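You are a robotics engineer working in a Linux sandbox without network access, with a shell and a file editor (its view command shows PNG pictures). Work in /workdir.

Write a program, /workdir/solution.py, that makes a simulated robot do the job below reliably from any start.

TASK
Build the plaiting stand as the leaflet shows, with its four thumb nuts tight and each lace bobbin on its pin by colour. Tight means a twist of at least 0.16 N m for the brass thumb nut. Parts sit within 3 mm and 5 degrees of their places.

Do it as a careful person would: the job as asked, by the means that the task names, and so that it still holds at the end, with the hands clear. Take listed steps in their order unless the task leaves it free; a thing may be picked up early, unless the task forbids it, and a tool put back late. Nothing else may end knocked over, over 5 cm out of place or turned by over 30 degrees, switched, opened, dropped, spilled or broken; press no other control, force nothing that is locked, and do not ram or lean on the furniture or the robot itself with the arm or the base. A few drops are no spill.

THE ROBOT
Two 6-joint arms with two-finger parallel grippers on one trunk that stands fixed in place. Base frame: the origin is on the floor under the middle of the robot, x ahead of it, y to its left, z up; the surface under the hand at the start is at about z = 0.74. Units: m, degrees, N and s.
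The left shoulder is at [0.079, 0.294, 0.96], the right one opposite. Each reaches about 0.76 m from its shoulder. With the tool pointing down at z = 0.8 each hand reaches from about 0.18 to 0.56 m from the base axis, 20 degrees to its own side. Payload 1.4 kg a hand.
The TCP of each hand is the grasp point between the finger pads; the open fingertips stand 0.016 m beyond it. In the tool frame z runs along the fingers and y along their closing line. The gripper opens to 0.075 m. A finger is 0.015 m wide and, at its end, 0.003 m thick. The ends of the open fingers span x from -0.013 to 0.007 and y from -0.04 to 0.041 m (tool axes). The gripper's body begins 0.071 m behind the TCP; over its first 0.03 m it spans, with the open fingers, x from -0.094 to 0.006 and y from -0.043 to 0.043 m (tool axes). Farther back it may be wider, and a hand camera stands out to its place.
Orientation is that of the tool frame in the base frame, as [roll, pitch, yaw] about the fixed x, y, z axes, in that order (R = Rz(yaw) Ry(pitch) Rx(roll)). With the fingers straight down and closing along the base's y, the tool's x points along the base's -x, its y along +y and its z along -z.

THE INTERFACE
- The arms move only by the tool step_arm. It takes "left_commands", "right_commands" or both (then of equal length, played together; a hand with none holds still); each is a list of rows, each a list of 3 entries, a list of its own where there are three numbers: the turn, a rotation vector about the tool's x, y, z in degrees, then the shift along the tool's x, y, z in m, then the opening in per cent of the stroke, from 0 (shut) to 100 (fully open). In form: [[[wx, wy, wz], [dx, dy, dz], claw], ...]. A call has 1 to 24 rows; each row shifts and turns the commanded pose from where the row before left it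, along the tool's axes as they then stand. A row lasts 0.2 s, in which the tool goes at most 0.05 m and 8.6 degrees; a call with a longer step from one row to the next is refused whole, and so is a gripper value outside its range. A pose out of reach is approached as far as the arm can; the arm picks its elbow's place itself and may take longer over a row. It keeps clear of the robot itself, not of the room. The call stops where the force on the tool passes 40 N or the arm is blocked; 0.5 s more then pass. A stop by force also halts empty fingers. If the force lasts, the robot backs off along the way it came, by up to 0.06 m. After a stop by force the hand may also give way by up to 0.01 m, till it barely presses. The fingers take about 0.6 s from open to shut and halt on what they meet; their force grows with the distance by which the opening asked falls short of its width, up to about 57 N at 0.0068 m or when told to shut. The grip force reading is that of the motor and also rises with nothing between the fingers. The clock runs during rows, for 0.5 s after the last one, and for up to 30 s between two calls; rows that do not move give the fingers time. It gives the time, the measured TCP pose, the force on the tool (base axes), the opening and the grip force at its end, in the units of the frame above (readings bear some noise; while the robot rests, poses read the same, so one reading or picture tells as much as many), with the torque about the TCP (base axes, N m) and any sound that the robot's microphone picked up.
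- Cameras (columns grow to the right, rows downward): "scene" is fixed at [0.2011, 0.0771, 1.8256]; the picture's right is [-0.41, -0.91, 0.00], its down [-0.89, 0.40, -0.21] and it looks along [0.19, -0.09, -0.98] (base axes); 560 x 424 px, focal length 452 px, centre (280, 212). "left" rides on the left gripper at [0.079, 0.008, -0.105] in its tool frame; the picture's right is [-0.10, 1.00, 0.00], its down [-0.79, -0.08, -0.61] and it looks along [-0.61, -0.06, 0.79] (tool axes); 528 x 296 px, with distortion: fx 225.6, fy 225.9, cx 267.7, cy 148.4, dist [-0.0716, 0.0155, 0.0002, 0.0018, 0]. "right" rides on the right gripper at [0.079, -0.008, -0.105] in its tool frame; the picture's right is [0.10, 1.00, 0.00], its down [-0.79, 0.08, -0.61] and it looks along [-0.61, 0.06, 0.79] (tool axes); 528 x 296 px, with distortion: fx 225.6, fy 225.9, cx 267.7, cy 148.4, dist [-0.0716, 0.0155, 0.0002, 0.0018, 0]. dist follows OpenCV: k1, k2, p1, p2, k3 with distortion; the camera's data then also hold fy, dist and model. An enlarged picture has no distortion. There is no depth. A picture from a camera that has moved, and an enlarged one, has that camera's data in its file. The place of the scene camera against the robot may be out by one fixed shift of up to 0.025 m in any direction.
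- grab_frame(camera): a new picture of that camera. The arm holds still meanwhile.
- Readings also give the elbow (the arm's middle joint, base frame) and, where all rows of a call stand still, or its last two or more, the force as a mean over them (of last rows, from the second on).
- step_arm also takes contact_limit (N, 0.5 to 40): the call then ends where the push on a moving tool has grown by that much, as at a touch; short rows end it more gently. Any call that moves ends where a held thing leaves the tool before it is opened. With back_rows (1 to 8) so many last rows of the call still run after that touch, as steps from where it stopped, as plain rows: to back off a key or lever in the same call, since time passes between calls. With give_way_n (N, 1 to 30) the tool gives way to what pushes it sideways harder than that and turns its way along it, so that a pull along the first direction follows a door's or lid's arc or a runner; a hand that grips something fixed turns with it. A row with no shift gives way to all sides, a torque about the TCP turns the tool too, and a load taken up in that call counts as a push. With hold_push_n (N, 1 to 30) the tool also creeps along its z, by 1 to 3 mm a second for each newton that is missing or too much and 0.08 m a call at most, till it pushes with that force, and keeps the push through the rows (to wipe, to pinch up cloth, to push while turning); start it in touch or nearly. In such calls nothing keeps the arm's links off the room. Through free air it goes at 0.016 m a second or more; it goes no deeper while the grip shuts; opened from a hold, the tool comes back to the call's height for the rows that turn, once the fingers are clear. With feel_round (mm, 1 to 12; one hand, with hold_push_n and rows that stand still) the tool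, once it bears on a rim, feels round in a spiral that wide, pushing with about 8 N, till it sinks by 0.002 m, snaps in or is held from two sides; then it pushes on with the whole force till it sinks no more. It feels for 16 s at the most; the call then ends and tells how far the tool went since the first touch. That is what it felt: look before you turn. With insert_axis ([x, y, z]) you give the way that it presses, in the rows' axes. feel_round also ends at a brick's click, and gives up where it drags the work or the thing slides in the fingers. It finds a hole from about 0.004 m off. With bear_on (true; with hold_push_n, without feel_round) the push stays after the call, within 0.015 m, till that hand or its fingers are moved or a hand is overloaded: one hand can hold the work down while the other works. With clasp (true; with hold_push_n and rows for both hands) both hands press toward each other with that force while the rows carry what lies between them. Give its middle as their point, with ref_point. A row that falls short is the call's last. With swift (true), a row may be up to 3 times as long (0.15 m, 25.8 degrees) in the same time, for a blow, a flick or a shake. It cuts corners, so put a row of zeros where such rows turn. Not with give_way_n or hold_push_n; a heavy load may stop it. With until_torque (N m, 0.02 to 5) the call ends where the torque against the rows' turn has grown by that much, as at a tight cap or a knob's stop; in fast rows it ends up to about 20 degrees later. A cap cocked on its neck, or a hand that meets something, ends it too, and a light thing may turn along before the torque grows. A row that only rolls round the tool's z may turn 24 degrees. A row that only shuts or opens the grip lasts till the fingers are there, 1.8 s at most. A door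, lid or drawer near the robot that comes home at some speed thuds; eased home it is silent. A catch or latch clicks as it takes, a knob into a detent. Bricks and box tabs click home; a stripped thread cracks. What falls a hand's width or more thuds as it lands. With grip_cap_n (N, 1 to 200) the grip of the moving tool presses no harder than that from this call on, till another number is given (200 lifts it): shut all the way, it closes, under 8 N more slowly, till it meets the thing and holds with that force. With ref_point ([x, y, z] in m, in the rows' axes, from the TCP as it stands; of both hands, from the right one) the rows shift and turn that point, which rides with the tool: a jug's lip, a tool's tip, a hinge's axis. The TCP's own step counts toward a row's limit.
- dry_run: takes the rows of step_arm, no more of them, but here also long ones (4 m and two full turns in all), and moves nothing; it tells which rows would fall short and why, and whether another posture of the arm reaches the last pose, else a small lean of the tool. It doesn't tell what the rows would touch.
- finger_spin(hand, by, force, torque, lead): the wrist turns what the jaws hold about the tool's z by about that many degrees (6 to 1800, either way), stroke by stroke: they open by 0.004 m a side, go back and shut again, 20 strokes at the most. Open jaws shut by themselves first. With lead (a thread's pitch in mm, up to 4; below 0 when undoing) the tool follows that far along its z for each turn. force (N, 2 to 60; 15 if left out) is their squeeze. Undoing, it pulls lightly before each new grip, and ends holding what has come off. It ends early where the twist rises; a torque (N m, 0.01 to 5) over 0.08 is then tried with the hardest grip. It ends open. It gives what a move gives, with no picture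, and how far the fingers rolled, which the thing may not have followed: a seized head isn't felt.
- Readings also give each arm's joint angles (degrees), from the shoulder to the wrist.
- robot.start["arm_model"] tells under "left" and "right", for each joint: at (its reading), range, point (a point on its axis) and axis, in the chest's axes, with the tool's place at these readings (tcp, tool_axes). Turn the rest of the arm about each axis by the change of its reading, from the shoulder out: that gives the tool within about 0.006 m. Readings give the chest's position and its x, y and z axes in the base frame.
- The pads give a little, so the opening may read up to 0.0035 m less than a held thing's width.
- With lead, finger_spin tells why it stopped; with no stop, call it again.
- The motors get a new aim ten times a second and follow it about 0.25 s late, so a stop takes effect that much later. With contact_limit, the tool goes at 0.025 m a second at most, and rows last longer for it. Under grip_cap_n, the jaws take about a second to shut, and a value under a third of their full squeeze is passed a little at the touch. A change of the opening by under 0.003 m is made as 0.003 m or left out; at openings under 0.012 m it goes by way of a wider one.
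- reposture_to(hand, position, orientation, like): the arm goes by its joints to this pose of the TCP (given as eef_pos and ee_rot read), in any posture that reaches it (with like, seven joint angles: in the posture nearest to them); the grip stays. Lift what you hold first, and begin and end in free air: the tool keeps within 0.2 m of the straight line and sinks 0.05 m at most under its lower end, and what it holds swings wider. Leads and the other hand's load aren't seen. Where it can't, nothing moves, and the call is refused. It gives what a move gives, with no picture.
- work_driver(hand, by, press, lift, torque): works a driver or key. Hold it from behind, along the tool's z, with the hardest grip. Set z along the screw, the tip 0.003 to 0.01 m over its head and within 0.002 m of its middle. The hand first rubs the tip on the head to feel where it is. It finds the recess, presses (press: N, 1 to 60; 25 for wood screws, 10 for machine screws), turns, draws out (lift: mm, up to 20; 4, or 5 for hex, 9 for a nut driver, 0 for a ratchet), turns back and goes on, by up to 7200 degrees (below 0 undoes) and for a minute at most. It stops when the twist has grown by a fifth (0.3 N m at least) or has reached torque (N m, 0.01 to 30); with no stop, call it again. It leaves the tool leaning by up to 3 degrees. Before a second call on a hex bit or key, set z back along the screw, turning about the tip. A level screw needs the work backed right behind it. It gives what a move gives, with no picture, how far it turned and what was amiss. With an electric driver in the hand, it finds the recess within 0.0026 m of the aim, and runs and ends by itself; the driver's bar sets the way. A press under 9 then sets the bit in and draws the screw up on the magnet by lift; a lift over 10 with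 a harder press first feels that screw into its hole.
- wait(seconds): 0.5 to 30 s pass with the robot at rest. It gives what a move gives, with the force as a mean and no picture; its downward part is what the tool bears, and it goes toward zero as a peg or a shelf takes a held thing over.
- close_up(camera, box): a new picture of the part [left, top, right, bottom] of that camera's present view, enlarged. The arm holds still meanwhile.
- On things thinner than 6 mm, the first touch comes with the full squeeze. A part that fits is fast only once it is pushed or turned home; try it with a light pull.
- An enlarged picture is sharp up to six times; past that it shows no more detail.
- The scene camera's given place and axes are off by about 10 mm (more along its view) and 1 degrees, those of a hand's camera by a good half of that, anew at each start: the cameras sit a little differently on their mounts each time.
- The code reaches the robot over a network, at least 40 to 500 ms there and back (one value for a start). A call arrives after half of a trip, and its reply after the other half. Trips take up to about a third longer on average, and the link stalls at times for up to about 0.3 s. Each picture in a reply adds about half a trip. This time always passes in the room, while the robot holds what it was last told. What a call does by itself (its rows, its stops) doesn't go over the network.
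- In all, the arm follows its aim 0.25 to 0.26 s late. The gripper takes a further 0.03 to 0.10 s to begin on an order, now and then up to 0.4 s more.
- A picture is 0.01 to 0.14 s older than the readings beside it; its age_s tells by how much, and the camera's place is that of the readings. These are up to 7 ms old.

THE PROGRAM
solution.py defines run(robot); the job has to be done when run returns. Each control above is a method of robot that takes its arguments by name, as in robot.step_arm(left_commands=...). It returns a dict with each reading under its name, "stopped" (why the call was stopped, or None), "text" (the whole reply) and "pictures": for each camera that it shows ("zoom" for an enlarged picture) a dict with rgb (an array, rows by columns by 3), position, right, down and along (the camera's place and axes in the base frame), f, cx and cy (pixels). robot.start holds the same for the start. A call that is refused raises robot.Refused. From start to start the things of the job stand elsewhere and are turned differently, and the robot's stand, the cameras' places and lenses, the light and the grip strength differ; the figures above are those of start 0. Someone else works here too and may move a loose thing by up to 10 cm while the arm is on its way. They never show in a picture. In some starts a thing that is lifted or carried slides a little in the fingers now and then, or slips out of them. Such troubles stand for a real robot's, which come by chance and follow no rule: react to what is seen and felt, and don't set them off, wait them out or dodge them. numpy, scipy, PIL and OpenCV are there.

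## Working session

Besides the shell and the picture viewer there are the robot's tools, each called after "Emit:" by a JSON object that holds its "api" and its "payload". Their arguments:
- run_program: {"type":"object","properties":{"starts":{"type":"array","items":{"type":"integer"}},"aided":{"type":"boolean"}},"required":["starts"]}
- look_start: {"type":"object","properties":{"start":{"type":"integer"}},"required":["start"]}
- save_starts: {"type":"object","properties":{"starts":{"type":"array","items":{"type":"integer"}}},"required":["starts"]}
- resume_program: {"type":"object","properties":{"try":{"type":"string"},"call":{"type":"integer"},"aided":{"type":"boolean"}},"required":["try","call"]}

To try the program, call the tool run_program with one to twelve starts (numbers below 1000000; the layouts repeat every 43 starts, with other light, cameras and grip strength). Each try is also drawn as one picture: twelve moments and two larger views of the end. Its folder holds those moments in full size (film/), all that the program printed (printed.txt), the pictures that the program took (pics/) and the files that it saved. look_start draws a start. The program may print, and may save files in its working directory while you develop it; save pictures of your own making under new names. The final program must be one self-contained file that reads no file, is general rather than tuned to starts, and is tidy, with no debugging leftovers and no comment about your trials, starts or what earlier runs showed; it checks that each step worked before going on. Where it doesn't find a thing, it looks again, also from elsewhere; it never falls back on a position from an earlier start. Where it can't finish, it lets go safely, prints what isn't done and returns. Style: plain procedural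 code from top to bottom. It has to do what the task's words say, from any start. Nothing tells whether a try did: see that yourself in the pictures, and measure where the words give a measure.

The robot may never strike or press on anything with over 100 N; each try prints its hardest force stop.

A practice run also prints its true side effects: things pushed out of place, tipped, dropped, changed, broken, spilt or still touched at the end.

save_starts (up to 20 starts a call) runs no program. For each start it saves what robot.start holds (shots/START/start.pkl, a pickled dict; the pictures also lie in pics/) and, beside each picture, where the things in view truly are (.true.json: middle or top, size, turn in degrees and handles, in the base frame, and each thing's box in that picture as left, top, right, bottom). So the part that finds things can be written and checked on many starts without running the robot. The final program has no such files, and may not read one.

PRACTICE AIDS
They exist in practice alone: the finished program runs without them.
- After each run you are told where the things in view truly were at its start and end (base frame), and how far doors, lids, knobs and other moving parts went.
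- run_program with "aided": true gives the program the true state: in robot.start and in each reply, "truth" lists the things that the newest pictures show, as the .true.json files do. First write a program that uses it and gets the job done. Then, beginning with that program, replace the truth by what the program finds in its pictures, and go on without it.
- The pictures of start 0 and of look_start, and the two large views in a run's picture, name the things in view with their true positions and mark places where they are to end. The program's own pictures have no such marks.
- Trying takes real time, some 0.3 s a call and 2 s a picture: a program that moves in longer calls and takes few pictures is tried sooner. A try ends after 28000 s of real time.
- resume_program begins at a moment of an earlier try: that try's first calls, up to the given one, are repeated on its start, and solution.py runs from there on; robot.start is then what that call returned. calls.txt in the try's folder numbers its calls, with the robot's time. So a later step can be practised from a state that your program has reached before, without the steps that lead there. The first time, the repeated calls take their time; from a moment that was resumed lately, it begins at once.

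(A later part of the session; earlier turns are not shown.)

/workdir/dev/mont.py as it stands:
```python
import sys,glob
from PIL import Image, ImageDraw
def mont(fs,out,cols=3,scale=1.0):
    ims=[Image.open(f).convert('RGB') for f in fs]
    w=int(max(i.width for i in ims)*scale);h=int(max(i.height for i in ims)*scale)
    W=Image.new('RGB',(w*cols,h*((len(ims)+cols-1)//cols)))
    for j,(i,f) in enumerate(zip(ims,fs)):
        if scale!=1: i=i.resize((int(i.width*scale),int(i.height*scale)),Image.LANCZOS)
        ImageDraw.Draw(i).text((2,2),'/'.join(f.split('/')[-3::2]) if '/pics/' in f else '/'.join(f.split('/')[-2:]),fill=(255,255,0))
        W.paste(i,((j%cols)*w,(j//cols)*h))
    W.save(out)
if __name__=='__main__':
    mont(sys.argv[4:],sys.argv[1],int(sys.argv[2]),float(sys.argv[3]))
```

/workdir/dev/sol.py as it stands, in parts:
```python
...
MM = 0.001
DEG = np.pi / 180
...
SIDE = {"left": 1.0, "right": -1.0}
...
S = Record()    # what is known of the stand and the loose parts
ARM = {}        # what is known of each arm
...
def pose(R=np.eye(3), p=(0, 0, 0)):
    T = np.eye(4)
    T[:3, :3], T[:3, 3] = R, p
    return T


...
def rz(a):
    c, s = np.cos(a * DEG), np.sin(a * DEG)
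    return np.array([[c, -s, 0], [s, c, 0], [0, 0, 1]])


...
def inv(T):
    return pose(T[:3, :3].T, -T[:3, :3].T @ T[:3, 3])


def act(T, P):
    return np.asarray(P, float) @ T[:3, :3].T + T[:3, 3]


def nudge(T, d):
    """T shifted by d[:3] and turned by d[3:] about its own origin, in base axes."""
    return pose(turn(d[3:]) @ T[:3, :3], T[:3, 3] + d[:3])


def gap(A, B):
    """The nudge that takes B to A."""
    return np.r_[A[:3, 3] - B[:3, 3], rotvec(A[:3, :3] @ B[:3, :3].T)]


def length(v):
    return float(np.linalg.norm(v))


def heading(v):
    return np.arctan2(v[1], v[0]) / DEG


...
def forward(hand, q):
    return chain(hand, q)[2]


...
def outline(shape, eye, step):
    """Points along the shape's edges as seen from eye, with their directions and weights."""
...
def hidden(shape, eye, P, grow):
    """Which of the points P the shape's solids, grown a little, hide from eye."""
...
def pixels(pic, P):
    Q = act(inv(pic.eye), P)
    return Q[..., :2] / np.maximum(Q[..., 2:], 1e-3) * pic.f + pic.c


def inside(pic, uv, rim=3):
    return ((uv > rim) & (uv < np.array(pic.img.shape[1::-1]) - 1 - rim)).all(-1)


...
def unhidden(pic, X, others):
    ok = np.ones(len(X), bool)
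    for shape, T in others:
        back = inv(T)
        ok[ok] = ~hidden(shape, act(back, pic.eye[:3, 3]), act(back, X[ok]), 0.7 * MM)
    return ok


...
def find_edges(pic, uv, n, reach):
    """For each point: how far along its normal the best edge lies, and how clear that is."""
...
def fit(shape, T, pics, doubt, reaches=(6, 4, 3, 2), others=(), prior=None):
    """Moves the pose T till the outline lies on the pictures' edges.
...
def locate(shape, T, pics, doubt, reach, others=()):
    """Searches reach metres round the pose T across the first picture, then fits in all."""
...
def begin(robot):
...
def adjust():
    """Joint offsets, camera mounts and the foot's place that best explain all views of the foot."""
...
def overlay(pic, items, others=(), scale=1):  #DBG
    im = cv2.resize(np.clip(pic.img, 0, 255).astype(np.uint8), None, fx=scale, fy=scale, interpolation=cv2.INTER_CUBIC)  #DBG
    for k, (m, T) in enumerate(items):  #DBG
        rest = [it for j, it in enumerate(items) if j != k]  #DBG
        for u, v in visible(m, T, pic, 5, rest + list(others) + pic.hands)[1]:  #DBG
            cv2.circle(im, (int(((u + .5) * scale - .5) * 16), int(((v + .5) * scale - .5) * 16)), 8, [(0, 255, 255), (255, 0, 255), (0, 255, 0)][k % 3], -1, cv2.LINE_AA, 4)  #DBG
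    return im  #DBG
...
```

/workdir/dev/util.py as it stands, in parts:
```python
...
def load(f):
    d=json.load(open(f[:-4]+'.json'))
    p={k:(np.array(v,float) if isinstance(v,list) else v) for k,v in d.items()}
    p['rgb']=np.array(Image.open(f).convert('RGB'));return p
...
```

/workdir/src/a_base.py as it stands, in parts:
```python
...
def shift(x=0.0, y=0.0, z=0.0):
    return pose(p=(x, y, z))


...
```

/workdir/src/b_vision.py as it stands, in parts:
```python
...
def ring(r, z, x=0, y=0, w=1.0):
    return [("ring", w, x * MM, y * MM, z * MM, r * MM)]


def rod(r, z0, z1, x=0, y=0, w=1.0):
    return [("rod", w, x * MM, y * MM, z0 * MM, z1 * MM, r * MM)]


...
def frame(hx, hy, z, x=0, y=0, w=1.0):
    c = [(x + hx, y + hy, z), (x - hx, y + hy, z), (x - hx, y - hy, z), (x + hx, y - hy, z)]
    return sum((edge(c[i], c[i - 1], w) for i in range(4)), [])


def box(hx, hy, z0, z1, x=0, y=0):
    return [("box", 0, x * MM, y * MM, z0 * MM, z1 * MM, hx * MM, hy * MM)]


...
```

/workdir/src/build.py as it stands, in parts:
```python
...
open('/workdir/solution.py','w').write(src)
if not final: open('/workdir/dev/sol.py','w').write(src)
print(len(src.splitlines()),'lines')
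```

View /tmp/a.png

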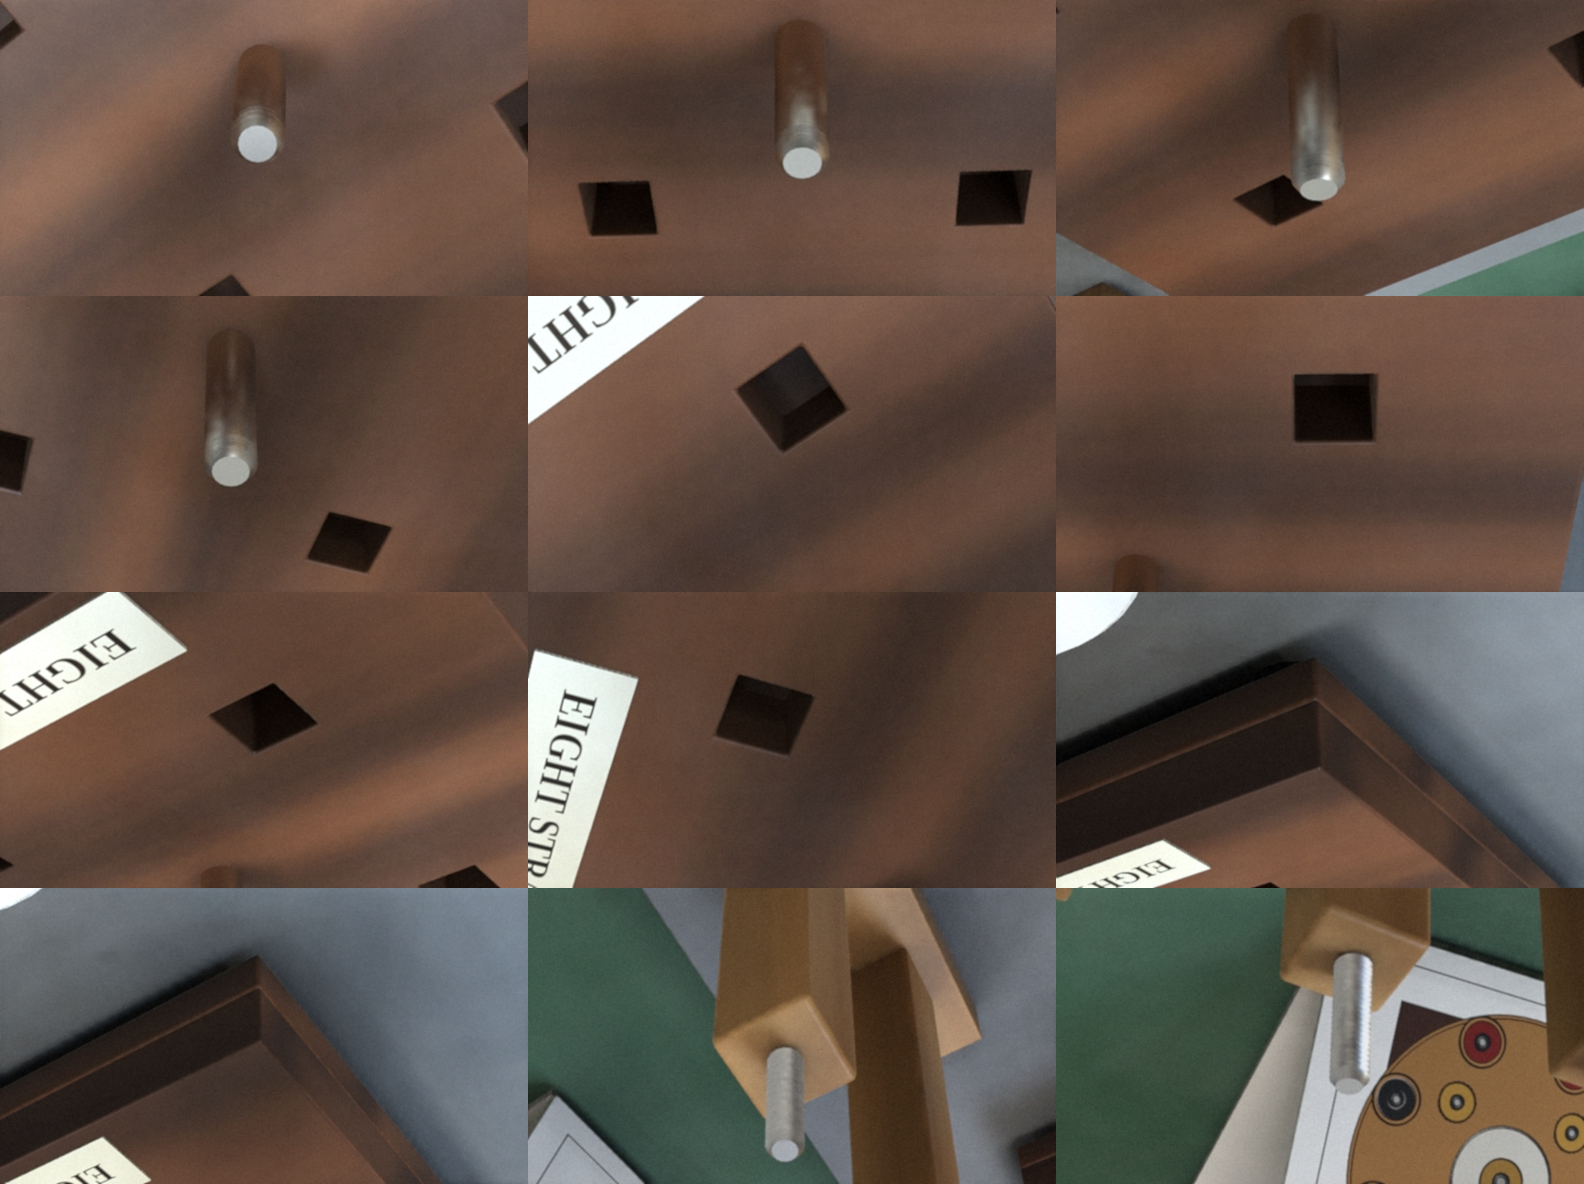

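View /tmp/b.png

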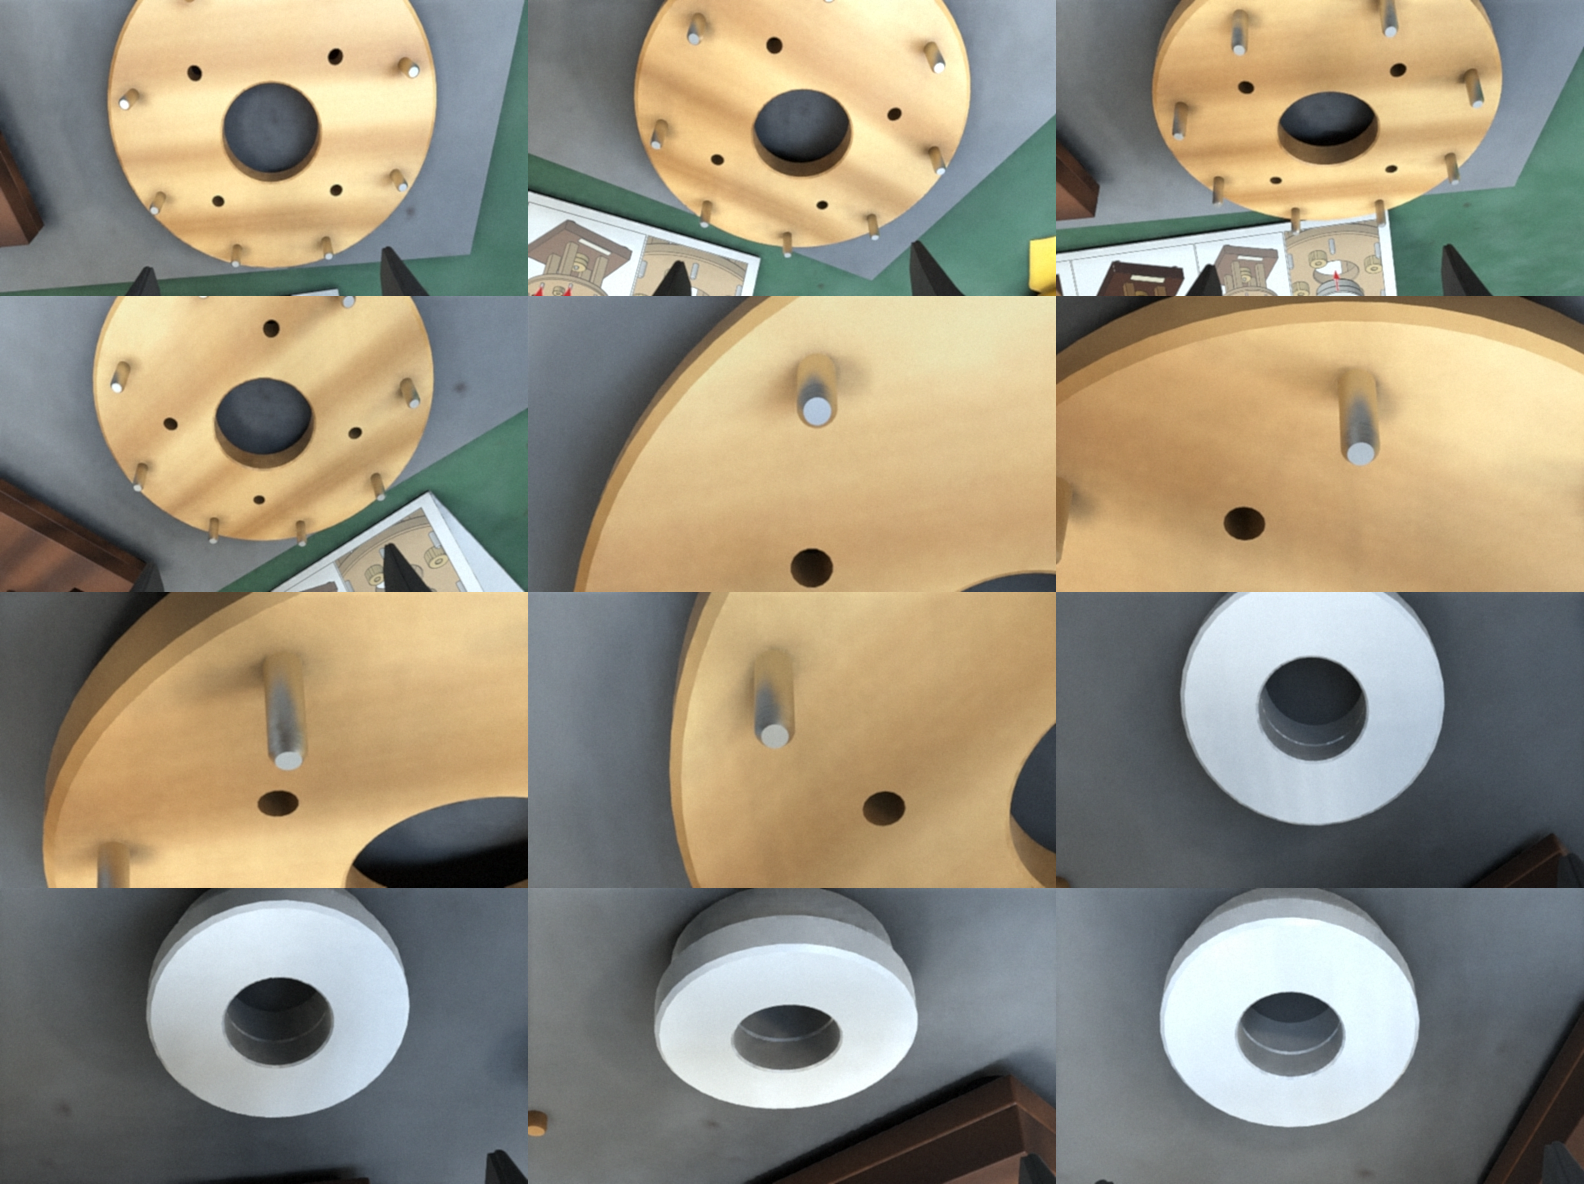

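View /tmp/c.png

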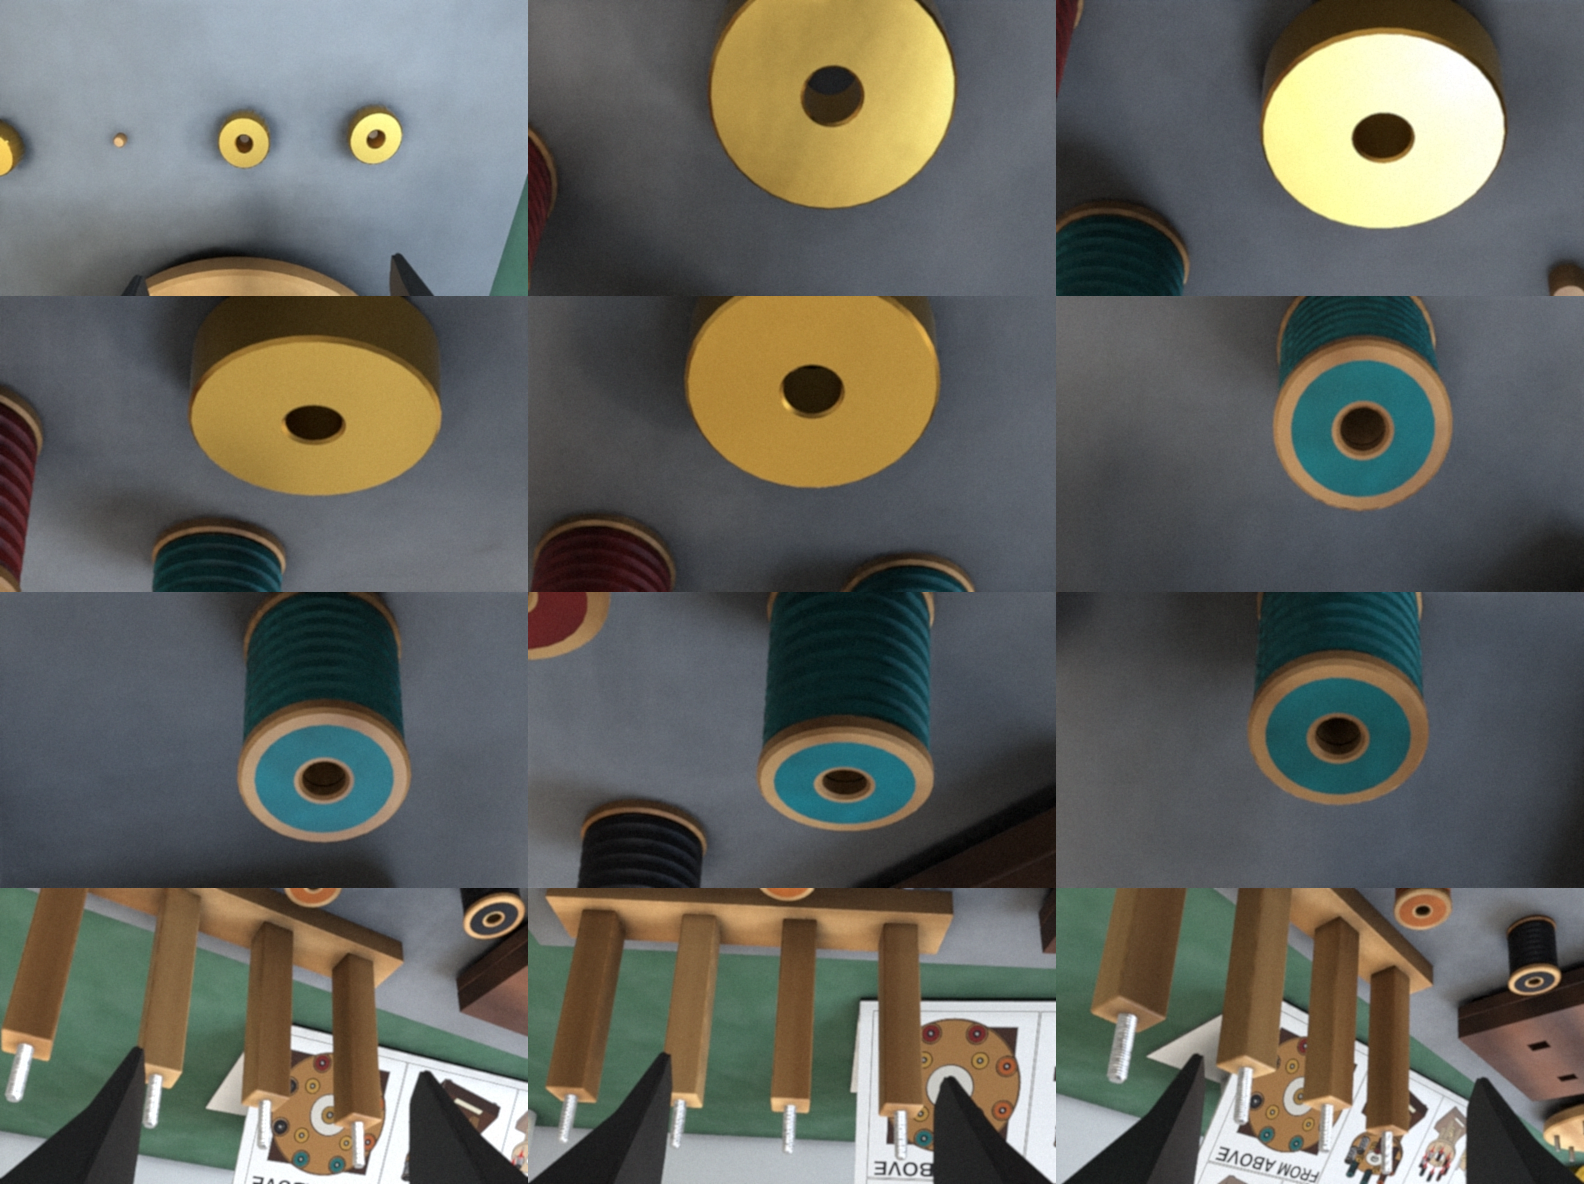

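View /tmp/d.png

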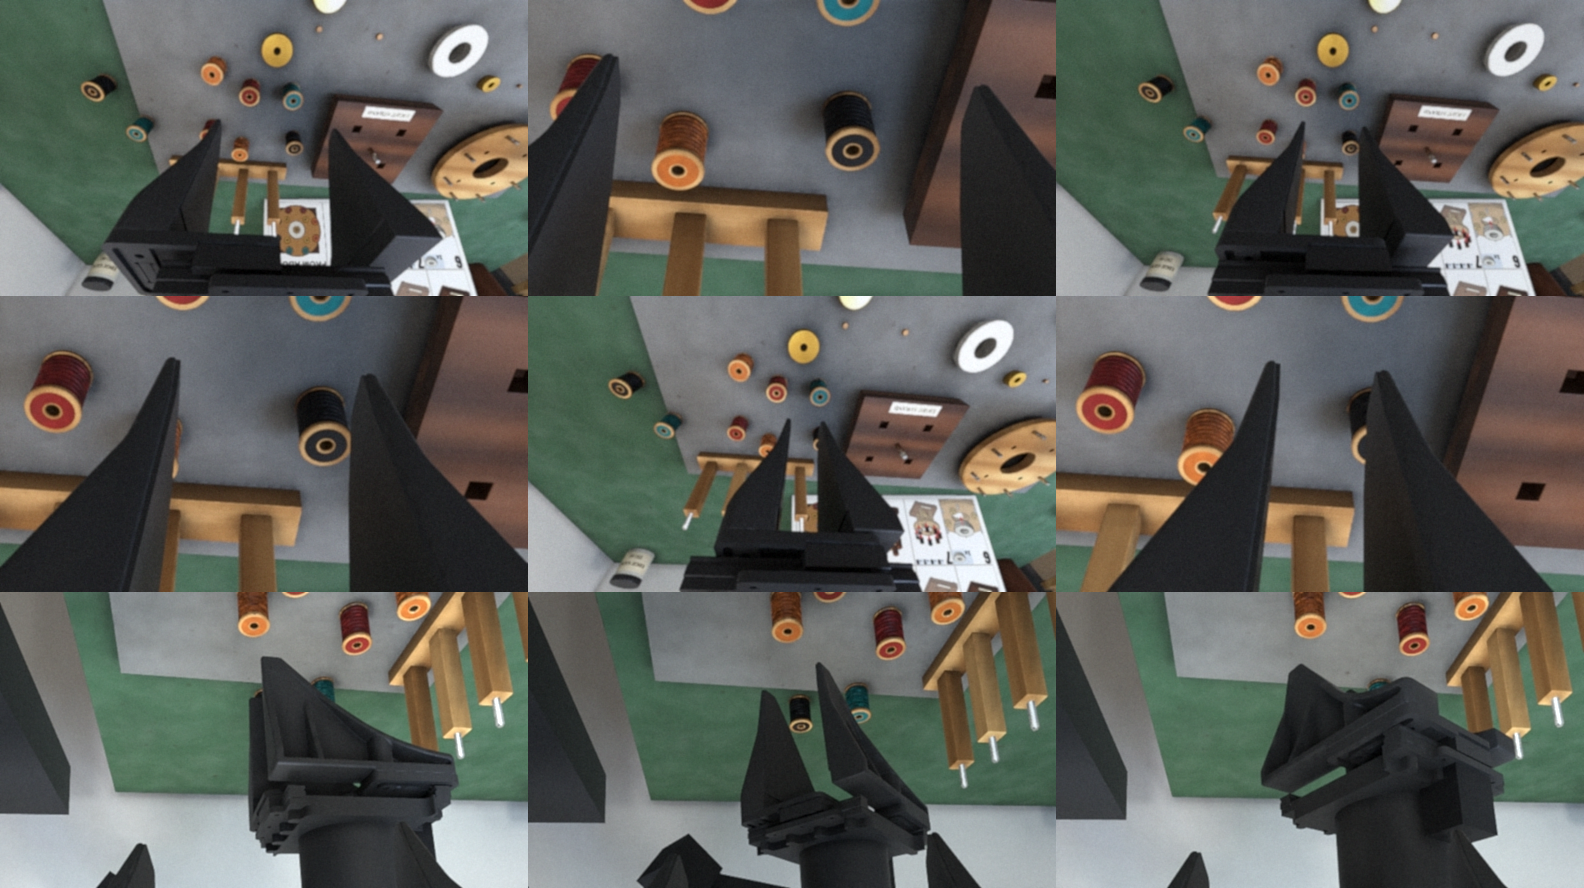

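```bash
cd /workdir; python3 - <<'E'
import json,glob
seen={}
for f in glob.glob('shots/17/pics/*.true.json')+glob.glob('shots/1/pics/*.true.json'):
    d=json.load(open(f))
    for t in (d if isinstance(d,list) else d.get('things',d)):
        if '17' in f: seen[(t['name'],tuple(t.get('centre',[])))]=t
for k,t in seen.items(): print({a:b for a,b in t.items() if a not in('box',)})
E
cat > dev/shapefit.py <<'E'
import sys,pickle; sys.path.insert(0,'/workdir/dev')
from sol import *
def loadpics(*files):
    out=[]
    for f in files:
        for p in pickle.load(open(f,'rb'))['pics']:
            r=Record(**p); r.img=r.img.astype(np.float32); r.fields={}; out.append(r)
    return out
def shapefit(fn,par,fixed,pics,T,reaches=(8,6,4,3,3,2,2,2),reach0=0.012,pd=(2,2,2,0.25,0.25,0.25),sym=True):
    """per picture pose; shared params"""
    par=dict(par); names=[k for k in par if k not in fixed]
    Ts=[locate(fn(**par),T,[p],[10,10,10,.5,.5,.01 if sym else 5],reach0)[0] for p in pics]
    for reach in reaches:
        n=len(names); N=n+6*len(pics); H=np.zeros((N,N)); b=np.zeros(N); ssq=[]
        mean=nudge(T,np.mean([gap(t,T) for t in Ts],0))
        for i,(pic,t) in enumerate(zip(pics,Ts)):
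            eye=act(inv(t),pic.eye[:3,3]); step=3*length(eye)/pic.f
            sh=fn(**par); P,D,W=outline(sh,eye,step); X=act(t,P); uv=pixels(pic,X)
            ok=inside(pic,uv)&~hidden(sh,eye,P,-0.15*MM)&unhidden(pic,X,pic.hands)
            tt=pixels(pic,X+1e-4*D@t[:3,:3].T)-uv; nn=np.column_stack([-tt[:,1],tt[:,0]]); nn/=np.linalg.norm(nn,axis=1)[:,None]+1e-9
            J=np.zeros((len(P),N))
            for j,k in enumerate(names):
                P2=outline(fn(**{**par,k:par[k]+1e-5}),eye,step)[0]
                if len(P2)==len(P): J[:,j]=((pixels(pic,act(t,P2))-uv)*nn).sum(1)/1e-5
            for j in range(6):
                d=np.zeros(6); d[j]=1e-6; J[:,n+6*i+j]=((pixels(pic,act(nudge(t,d),P))-uv)*nn).sum(1)/1e-6*(MM if j<3 else DEG)
            off,clear=find_edges(pic,uv[ok],nn[ok],reach); J=J[ok]
            w=W[ok]*clear/(1+(off/max(reach/2,1))**2)**2/max(reach/2,1)**2
            H+=J.T@(J*w[:,None]); b+=J.T@(w*off); ssq.append(round(float((W[ok]*clear*np.exp(-.5*off**2)).sum()/W[ok].sum()),2))
            s=slice(n+6*i,n+6*i+6); tr=np.array(pd,float)**-2; H[s,s]+=np.diag(tr)
            ref=pose(rz(heading(mean[:3,0])),mean[:3,3])
            b[s]+=tr*gap(ref,t)/np.repeat([MM,DEG],3)
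        H[:n,:n]+=np.eye(n)*0.3
        d=np.linalg.solve(H,b)
        for j,k in enumerate(names): par[k]+=d[j]
        Ts=[nudge(t,d[n+6*i:n+6*i+6]*np.repeat([MM,DEG],3)) for i,t in enumerate(Ts)]
    print({k:round(v,2) for k,v in par.items()},ssq); print('mean',np.round(mean[:3,3],4),round(heading(mean[:3,0]),2),'spread mm',np.round(np.std([t[:3,3] for t in Ts],0)/MM,1))
    return par,Ts
def draw(out,shape,pics,Ts,cols=2,scale=1.5):
    ims=[overlay(p,[(shape,t)],scale=scale) for p,t in zip(pics,Ts)]
    while len(ims)%cols: ims.append(0*ims[0])
    cv2.imwrite(out,np.vstack([np.hstack(ims[i:i+cols]) for i in range(0,len(ims),cols)])[...,::-1])
E
```

```text
{'name': 'plaiting stand foot', 'centre': [0.445, 0.065, 0.784], 'size': [0.15, 0.15, 0.061], 'yaw': -90.0, 'tilt': 0, 'foot_top_z': [0.754, 0.815]}
{'name': 'brass counterweight', 'centre': [0.259, -0.048, 0.76], 'size': [0.038, 0.038, 0.012], 'yaw': 125.0, 'tilt': 0, 'foot_top_z': [0.754, 0.766]}
{'name': 'brass counterweight', 'centre': [0.322, -0.097, 0.76], 'size': [0.038, 0.038, 0.012], 'yaw': -17.0, 'tilt': 0, 'foot_top_z': [0.754, 0.766]}
{'name': 'stand leg', 'centre': [0.53, -0.08, 0.823], 'size': [0.018, 0.018, 0.137], 'yaw': -90.0, 'tilt': 0, 'foot_top_z': [0.755, 0.892]}
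{'name': 'stand leg', 'centre': [0.53, -0.132, 0.823], 'size': [0.018, 0.018, 0.137], 'yaw': -90.0, 'tilt': 0, 'foot_top_z': [0.755, 0.892]}
{'name': 'stand leg', 'centre': [0.53, -0.184, 0.823], 'size': [0.018, 0.018, 0.137], 'yaw': -90.0, 'tilt': 0, 'foot_top_z': [0.755, 0.892]}
{'name': 'stand leg', 'centre': [0.53, -0.236, 0.823], 'size': [0.018, 0.018, 0.137], 'yaw': -90.0, 'tilt': 0, 'foot_top_z': [0.755, 0.892]}
{'name': 'round stand top', 'centre': [0.47, 0.295, 0.784], 'size': [0.17, 0.17, 0.032], 'yaw': -90.0, 'tilt': 0, 'foot_top_z': [0.768, 0.8]}
{'name': 'white lace guide', 'centre': [0.3, 0.12, 0.764], 'size': [0.058, 0.058, 0.021], 'yaw': -90.0, 'tilt': 0, 'foot_top_z': [0.754, 0.775]}
{'name': 'red lace bobbin', 'centre': [0.375, -0.127, 0.771], 'size': [0.026, 0.025, 0.034], 'yaw': -90.0, 'tilt': 0, 'foot_top_z': [0.754, 0.788]}
{'name': 'red lace bobbin', 'centre': [0.445, -0.184, 0.771], 'size': [0.026, 0.025, 0.034], 'yaw': -90.0, 'tilt': 0, 'foot_top_z': [0.754, 0.788]}
{'name': 'black lace bobbin', 'centre': [0.454, -0.054, 0.771], 'size': [0.026, 0.025, 0.034], 'yaw': 41.0, 'tilt': 0, 'foot_top_z': [0.754, 0.788]}
{'name': 'black lace bobbin', 'centre': [0.395, -0.335, 0.757], 'size': [0.026, 0.025, 0.034], 'yaw': 179.0, 'tilt': 0, 'foot_top_z': [0.74, 0.774]}
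{'name': 'teal lace bobbin', 'centre': [0.449, -0.288, 0.771], 'size': [0.026, 0.025, 0.034], 'yaw': 92.0, 'tilt': 0, 'foot_top_z': [0.754, 0.788]}
{'name': 'teal lace bobbin', 'centre': [0.375, -0.07, 0.771], 'size': [0.026, 0.025, 0.034], 'yaw': -90.0, 'tilt': 0, 'foot_top_z': [0.754, 0.788]}
{'name': 'orange lace bobbin', 'centre': [0.351, -0.173, 0.771], 'size': [0.026, 0.025, 0.034], 'yaw': 96.0, 'tilt': 0, 'foot_top_z': [0.754, 0.788]}
```

```bash
cd /workdir/dev; cat > m1.py <<'E'
from shapefit import *
D='/workdir/runs/009_start17/dbg/'
def foot(h,hole,cc,pr,pz,tr,tz,lx,lw,ll,h2,z2,z3):
    return (frame(h,h,0)+box(h,h,z2,0)+frame(h2,h2,z2)+box(h2,h2,z3,z2)+frame(h2,h2,z3,w=.3)+rod(pr,0,tz)+ring(tr,pz)+rod(tr,0,pz,w=0)
      +sum((frame(hole,hole,0,cc*x,cc*y) for x,y in itertools.product((1,-1),(1,-1))),[])+frame(lw,ll,0,lx))
par=dict(h=74,hole=6.4,cc=34,pr=3.6,pz=36,tr=2.7,tz=33,lx=-63,lw=8,ll=35,h2=75,z2=-13,z3=-22)
import glob
pics=loadpics(*sorted(glob.glob(D+'0[01]?_foot.pkl'))[1:],D+'014_pin.pkl',D+'015_hole.pkl',D+'016_corner.pkl')
par,Ts=shapefit(foot,par,['cc','tz'],pics,pose(rz(-.55),[0.4398,0.0667,0.779]),reach0=0.006,sym=False)
k=[0,6,9,12,14,18,20,21]
draw('/tmp/a.png',foot(**par),[pics[i] for i in k],[Ts[i] for i in k])
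E
python3 m1.py
```

```text
{'h': np.float64(74.88), 'hole': np.float64(6.32), 'cc': 34, 'pr': np.float64(3.8), 'pz': np.float64(36.29), 'tr': np.float64(2.66), 'tz': 33, 'lx': np.float64(-62.6), 'lw': np.float64(8.17), 'll': np.float64(34.74), 'h2': np.float64(74.78), 'z2': np.float64(-14.17), 'z3': np.float64(-24.16)} [0.84, 0.88, 0.82, 0.88, 0.86, 0.88, 0.27, 0.83, 0.86, 0.86, 0.88, 0.76, 0.6, 0.76, 0.75, 0.69, 0.98, 0.85, 0.83, 0.94, 0.83, 0.83]
mean [0.4409 0.0672 0.7792] -0.4 spread mm [3.1 1.7 1.2]
```

View /tmp/a.png

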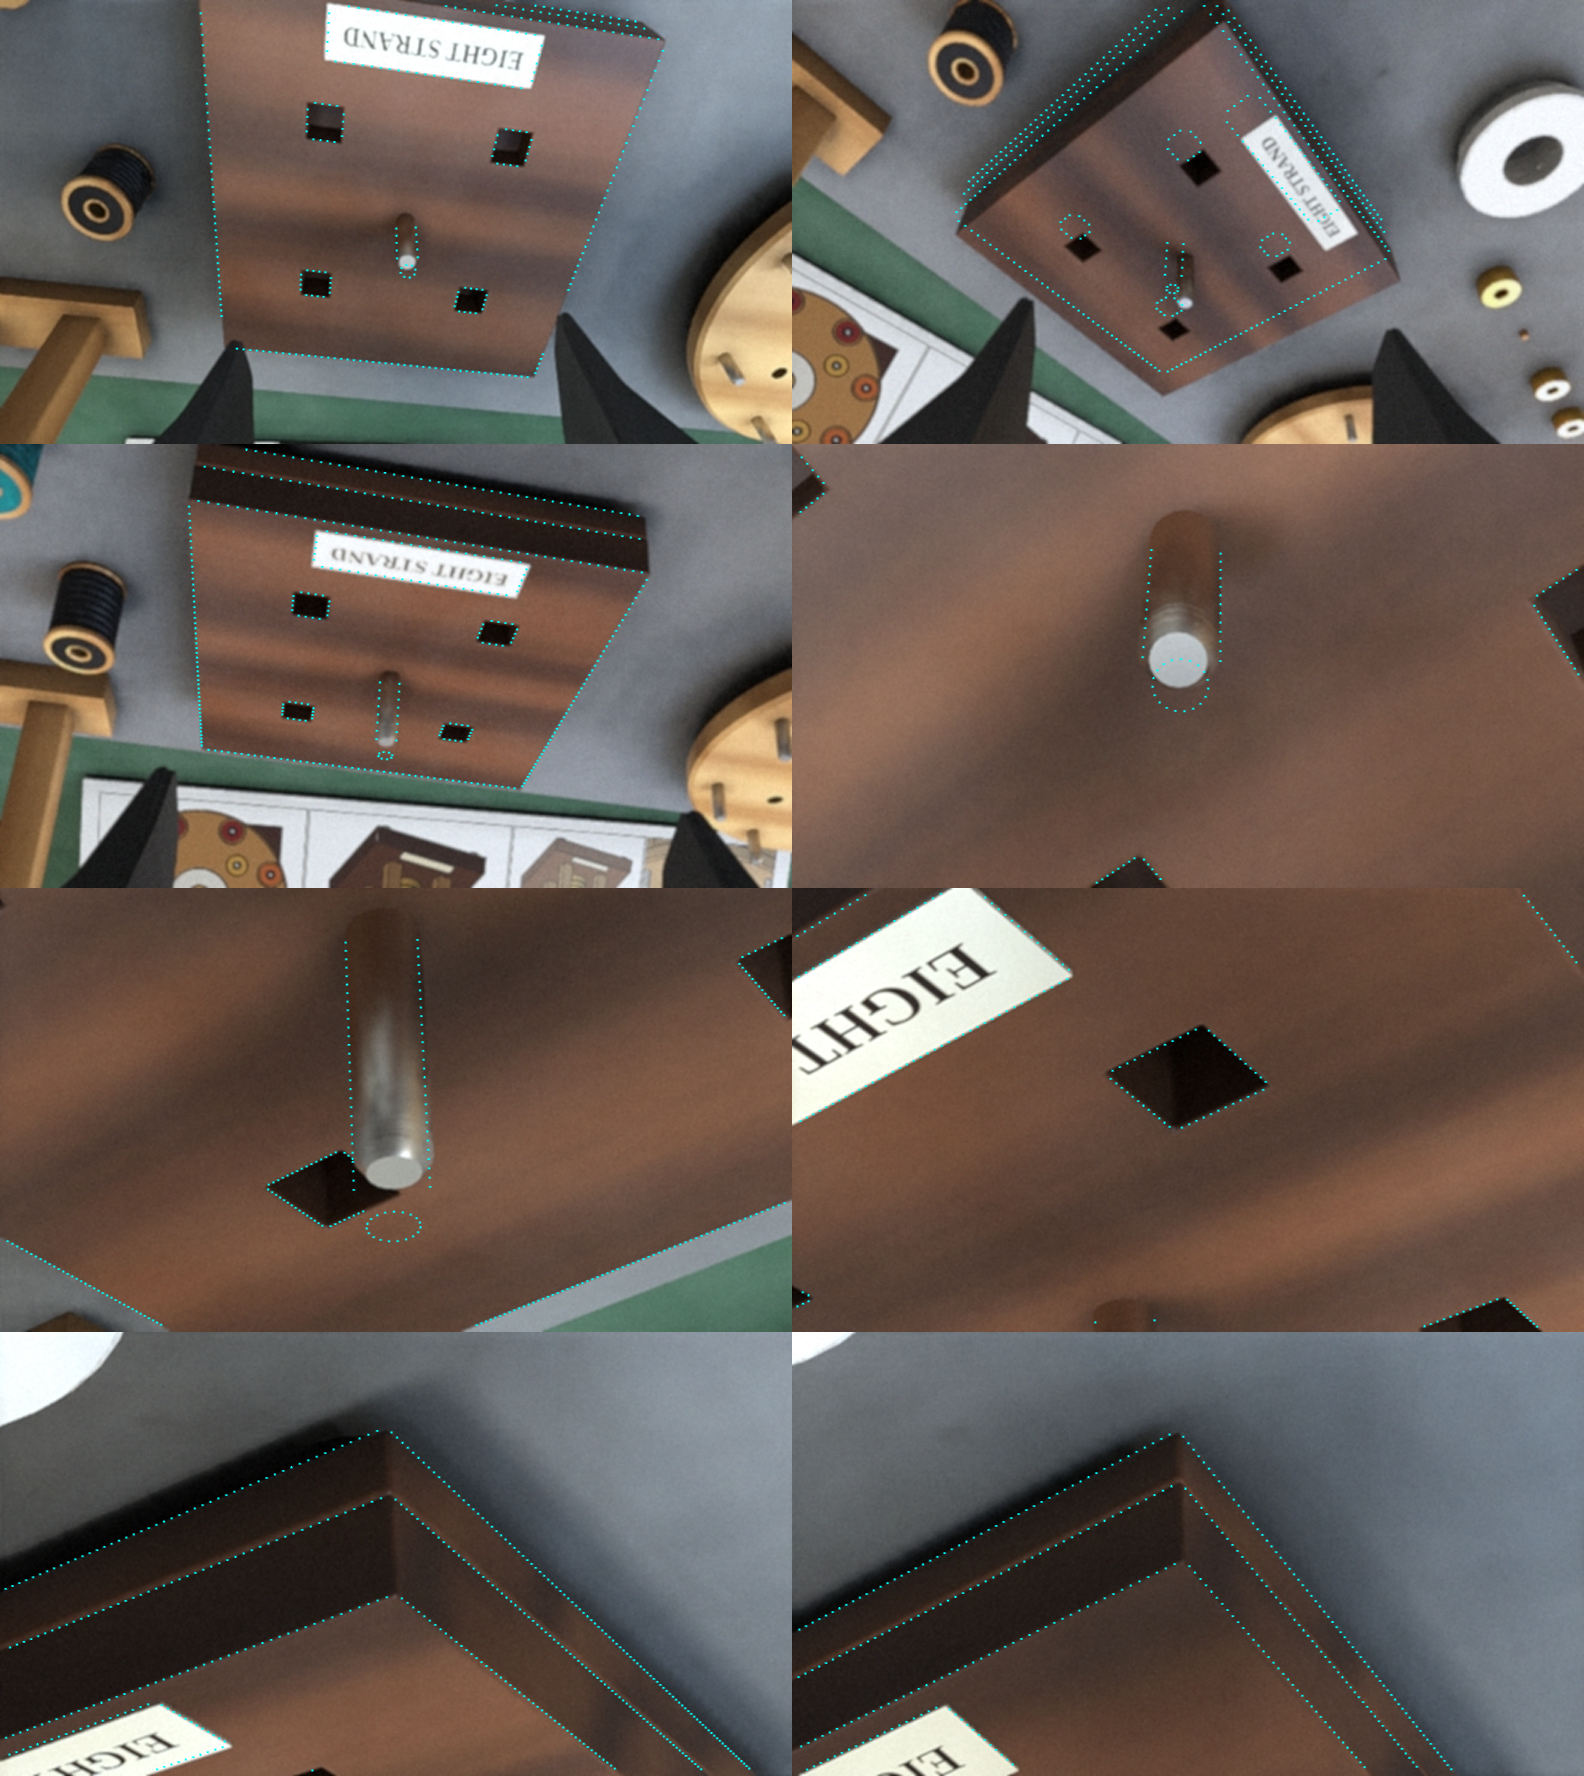

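```bash
cd /workdir/dev; cat > m1.py <<'E'
from shapefit import *
D='/workdir/runs/009_start17/dbg/'
def foot(h,hole,cc,pr,pz,tr,tz,lx,lw,ll,h2,z2,z3):
    return (frame(h,h,0)+box(h,h,z2,0)+frame(h2,h2,z2)+box(h2,h2,z3,z2)+frame(h2,h2,z3,w=.3)+rod(pr,0,pz-2)+ring(tr,pz)+rod(tr,0,pz,w=0)
      +sum((frame(hole,hole,0,cc*x,cc*y) for x,y in itertools.product((1,-1),(1,-1))),[])+frame(lw,ll,0,lx))
par=dict(h=75,hole=6.4,cc=34,pr=3.6,pz=31,tr=2.7,tz=29,lx=-63,lw=8,ll=35,h2=75,z2=-14,z3=-24)
import glob
fs=sorted(glob.glob(D+'0[01]?_foot.pkl'))
pics=loadpics(*fs[2:7],*fs[9:],D+'014_pin.pkl',D+'015_hole.pkl',D+'016_corner.pkl')
par,Ts=shapefit(foot,par,['cc','tz'],pics,pose(rz(-.55),[0.4398,0.0667,0.779]),reach0=0.006,sym=False)
# recalibrate with the corrected shape for several heights
import sol
st=pickle.load(open('/workdir/shots/17/start.pkl','rb'))
sh=foot(**par)
views=[]
for f in fs:
    d=pickle.load(open(f,'rb')); p=loadpics(f)[0]
    T,q=fit(sh,d['items'][0][1],[p],[20,20,20,5,5,5],(6,4,3,2,2)); views.append((p.hand,p.read,inv(p.eye)@T)); 
for z in (0.779,0.782,0.784,0.786):
    begin(Record(start=st)); S.foot=pose(rz(0),[0.44,0.065,z])
    for h,r,X in views: ARM[h].views.append((r,X))
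    adjust(); print(z,S.foot[:3,3],heading(S.foot[:3,0]))
    for hand in SIDE: print('  ',hand,ARM[hand].offset.round(2),(gap(ARM[hand].mount,ARM[hand].given_mount)/np.repeat([MM,DEG],3)).round(2), np.sqrt(np.mean([(gap(forward(hand,r+ARM[hand].offset)@ARM[hand].mount@X,S.foot)/np.repeat([MM,DEG],3))**2 for r,X in ARM[hand].views],0)).round(2))
E
python3 m1.py
```

```text
{'h': np.float64(74.88), 'hole': np.float64(6.32), 'cc': 34, 'pr': np.float64(4.0), 'pz': np.float64(30.17), 'tr': np.float64(2.84), 'tz': 29, 'lx': np.float64(-62.5), 'lw': np.float64(8.14), 'll': np.float64(34.69), 'h2': np.float64(74.71), 'z2': np.float64(-14.24), 'z3': np.float64(-24.24)} [0.9, 0.83, 0.88, 0.87, 0.89, 0.87, 0.88, 0.89, 0.88, 0.87, 0.9, 0.88, 0.88, 0.98, 0.88, 0.88, 0.92, 0.84, 0.84]
mean [0.44   0.0674 0.7793] -0.4 spread mm [2.3 1.2 1.2]
0.779 [0.4388 0.0665 0.779 ] -0.5855351694204836
   left [ 0.2  -0.05  1.35 -0.19  0.12 -5.35] [ 5.83 -1.37  0.53  0.27 -0.33  0.21] [0.7  0.61 0.43 0.14 0.08 0.23]
   right [-0.51  0.15  1.42  0.4  -1.84 -3.15] [-0.77 -4.32  5.52 -0.08 -0.52  0.06] [0.79 0.95 0.68 0.12 0.1  0.14]
0.782 [0.4386 0.0658 0.782 ] -0.6459562498517148
   left [ 0.28 -0.12  1.01  0.22  0.12 -5.33] [ 5.41 -1.39 -0.47  0.26 -0.33  0.21] [0.68 0.56 0.41 0.15 0.07 0.23]
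   right [-0.55  0.04  1.15  0.78 -1.84 -3.12] [-0.99 -4.26  4.51 -0.07 -0.52  0.06] [0.74 1.02 0.68 0.12 0.11 0.14]
0.784 [0.4385 0.0654 0.784 ] -0.6862089767173807
   left [ 0.34 -0.17  0.78  0.49  0.12 -5.31] [ 5.13 -1.41 -1.14  0.26 -0.33  0.21] [0.68 0.54 0.42 0.15 0.07 0.23]
   right [-0.57 -0.04  0.96  1.03 -1.84 -3.1 ] [-1.14 -4.23  3.83 -0.06 -0.52  0.06] [0.72 1.06 0.68 0.12 0.11 0.14]
0.786 [0.4383 0.065  0.786 ] -0.7263983998595577
   left [ 0.39 -0.22  0.55  0.77  0.12 -5.3 ] [ 4.85 -1.43 -1.81  0.25 -0.33  0.21] [0.7  0.54 0.43 0.15 0.07 0.23]
   right [-0.59 -0.11  0.78  1.29 -1.84 -3.09] [-1.29 -4.19  3.14 -0.06 -0.52  0.06] [0.69 1.11 0.69 0.12 0.11 0.14]
```

```bash
cd /workdir/dev; cat > m2.py <<'E'
from shapefit import *
D='/workdir/runs/009_start17/dbg/'
P=lambda x,y,z: shift(x-0.005,y+0.002,z-0.005)
def top(R,r1,b,t,ch,h,cc,pr,pz,tr,rp):
    s=ring(r1,0)+ring(R,-b)+ring(R,-t+b,w=.3)+rod(R,-t+b,-b,w=0)+rod(r1,-t,0,w=0)+ring(ch,0)+sum((ring(h,0,cc*x,cc*y) for x,y in itertools.product((1,-1),(1,-1))),[])
    for a in np.arange(22.5,360,45):
        x,y=rp*np.cos(a*DEG),rp*np.sin(a*DEG); s+=rod(pr,0,pz-1.5,x,y)+ring(tr,pz,x,y)+rod(tr,0,pz,x,y,w=0)
    return s
par=dict(R=85,r1=83,b=2,t=12,ch=25.2,h=3.5,cc=34,pr=3,pz=20,tr=2,rp=72)
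pics=loadpics(D+'017_top.pkl',D+'018_toppin.pkl')
par,Ts=shapefit(top,par,['cc'],pics,P(.47,.295,.78),sym=False)
k=[0,2,5,6]; draw('/tmp/a.png',top(**par),[pics[i] for i in k],[Ts[i] for i in k])
def guide(R,r1,b,t,rh,rs,H):
    return ring(r1,0)+ring(R,-t)+rod(R,-t,-b)+rod(r1,-t,0,w=0)+ring(rh,0)+rod(rs,-H,-t)+ring(rs,-H)
pics=loadpics(D+'019_guide.pkl'); par,Ts=shapefit(guide,dict(R=29,r1=28,b=1,t=8,rh=12.3,rs=24.5,H=21),['R','b'],pics,P(.3,.12,.775))
draw('/tmp/b.png',guide(**par),pics,Ts)
def weight(R,r1,b,rh,H):
    return ring(r1,0)+rod(R,-H,-b)+rod(r1,-H,0,w=0)+ring(rh,0)+ring(R,-H+b)
pics=loadpics(D+'021_weight.pkl'); par,Ts=shapefit(weight,dict(R=19,r1=18.4,b=.7,rh=4.9,H=12),['R','b'],pics,P(.322,-.097,.766))
draw('/tmp/c.png',weight(**par),pics,Ts)
def bob(R,ro,ri,rh,rb,H,f):
    return ring(R,-0.3)+rod(R,-f,-0.3,w=0)+ring(ro,0)+ring(ri,0)+ring(rh,-.3)+rod(rb,-H+f,-f)+ring(R,-H+f)+rod(R,-H,-H+f,w=0)+ring(R,-H,w=.5)
pics=loadpics(D+'022_bobbin.pkl'); par,Ts=shapefit(bob,dict(R=12.8,ro=10.4,ri=4.5,rh=3.4,rb=12,H=34,f=2.5),['H'],pics,P(.375,-.07,.788))
draw('/tmp/d.png',bob(**par),pics,Ts)
E
python3 m2.py | sed 's/np.float64//g'; python3 mont.py /tmp/e.png 2 0.6 /tmp/a.png /tmp/b.png /tmp/c.png /tmp/d.png
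```

```text
{'R': (85.12), 'r1': (83.13), 'b': (2.1), 't': (14.09), 'ch': (26.15), 'h': (3.6), 'cc': 34, 'pr': (2.98), 'pz': (17.92), 'tr': (2.0), 'rp': (72.1)} [0.8, 0.84, 0.79, 0.83, 0.91, 0.93, 0.86, 0.87]
mean [0.4649 0.2984 0.7739] -0.39 spread mm [0.6 0.8 0.7]
{'R': 29, 'r1': (28.91), 'b': 1, 't': (7.66), 'rh': (11.97), 'rs': (25.46), 'H': (18.81)} [0.79, 0.74, 0.76, 0.76]
mean [0.2929 0.1234 0.7678] -0.0 spread mm [0.7 1.  0.6]
{'R': 19, 'r1': (18.48), 'b': 0.7, 'rh': (4.82), 'H': (12.29)} [0.89, 0.92, 0.87, 0.86]
mean [ 0.3129 -0.096   0.7585] 0.0 spread mm [0.6 0.9 0.7]
{'R': (12.91), 'ro': (10.31), 'ri': (4.5), 'rh': (3.27), 'rb': (12.3), 'H': 34, 'f': (2.86)} [0.82, 0.81, 0.77, 0.8]
mean [ 0.3655 -0.0689  0.7816] 0.0 spread mm [0.4 0.9 0.6]
```

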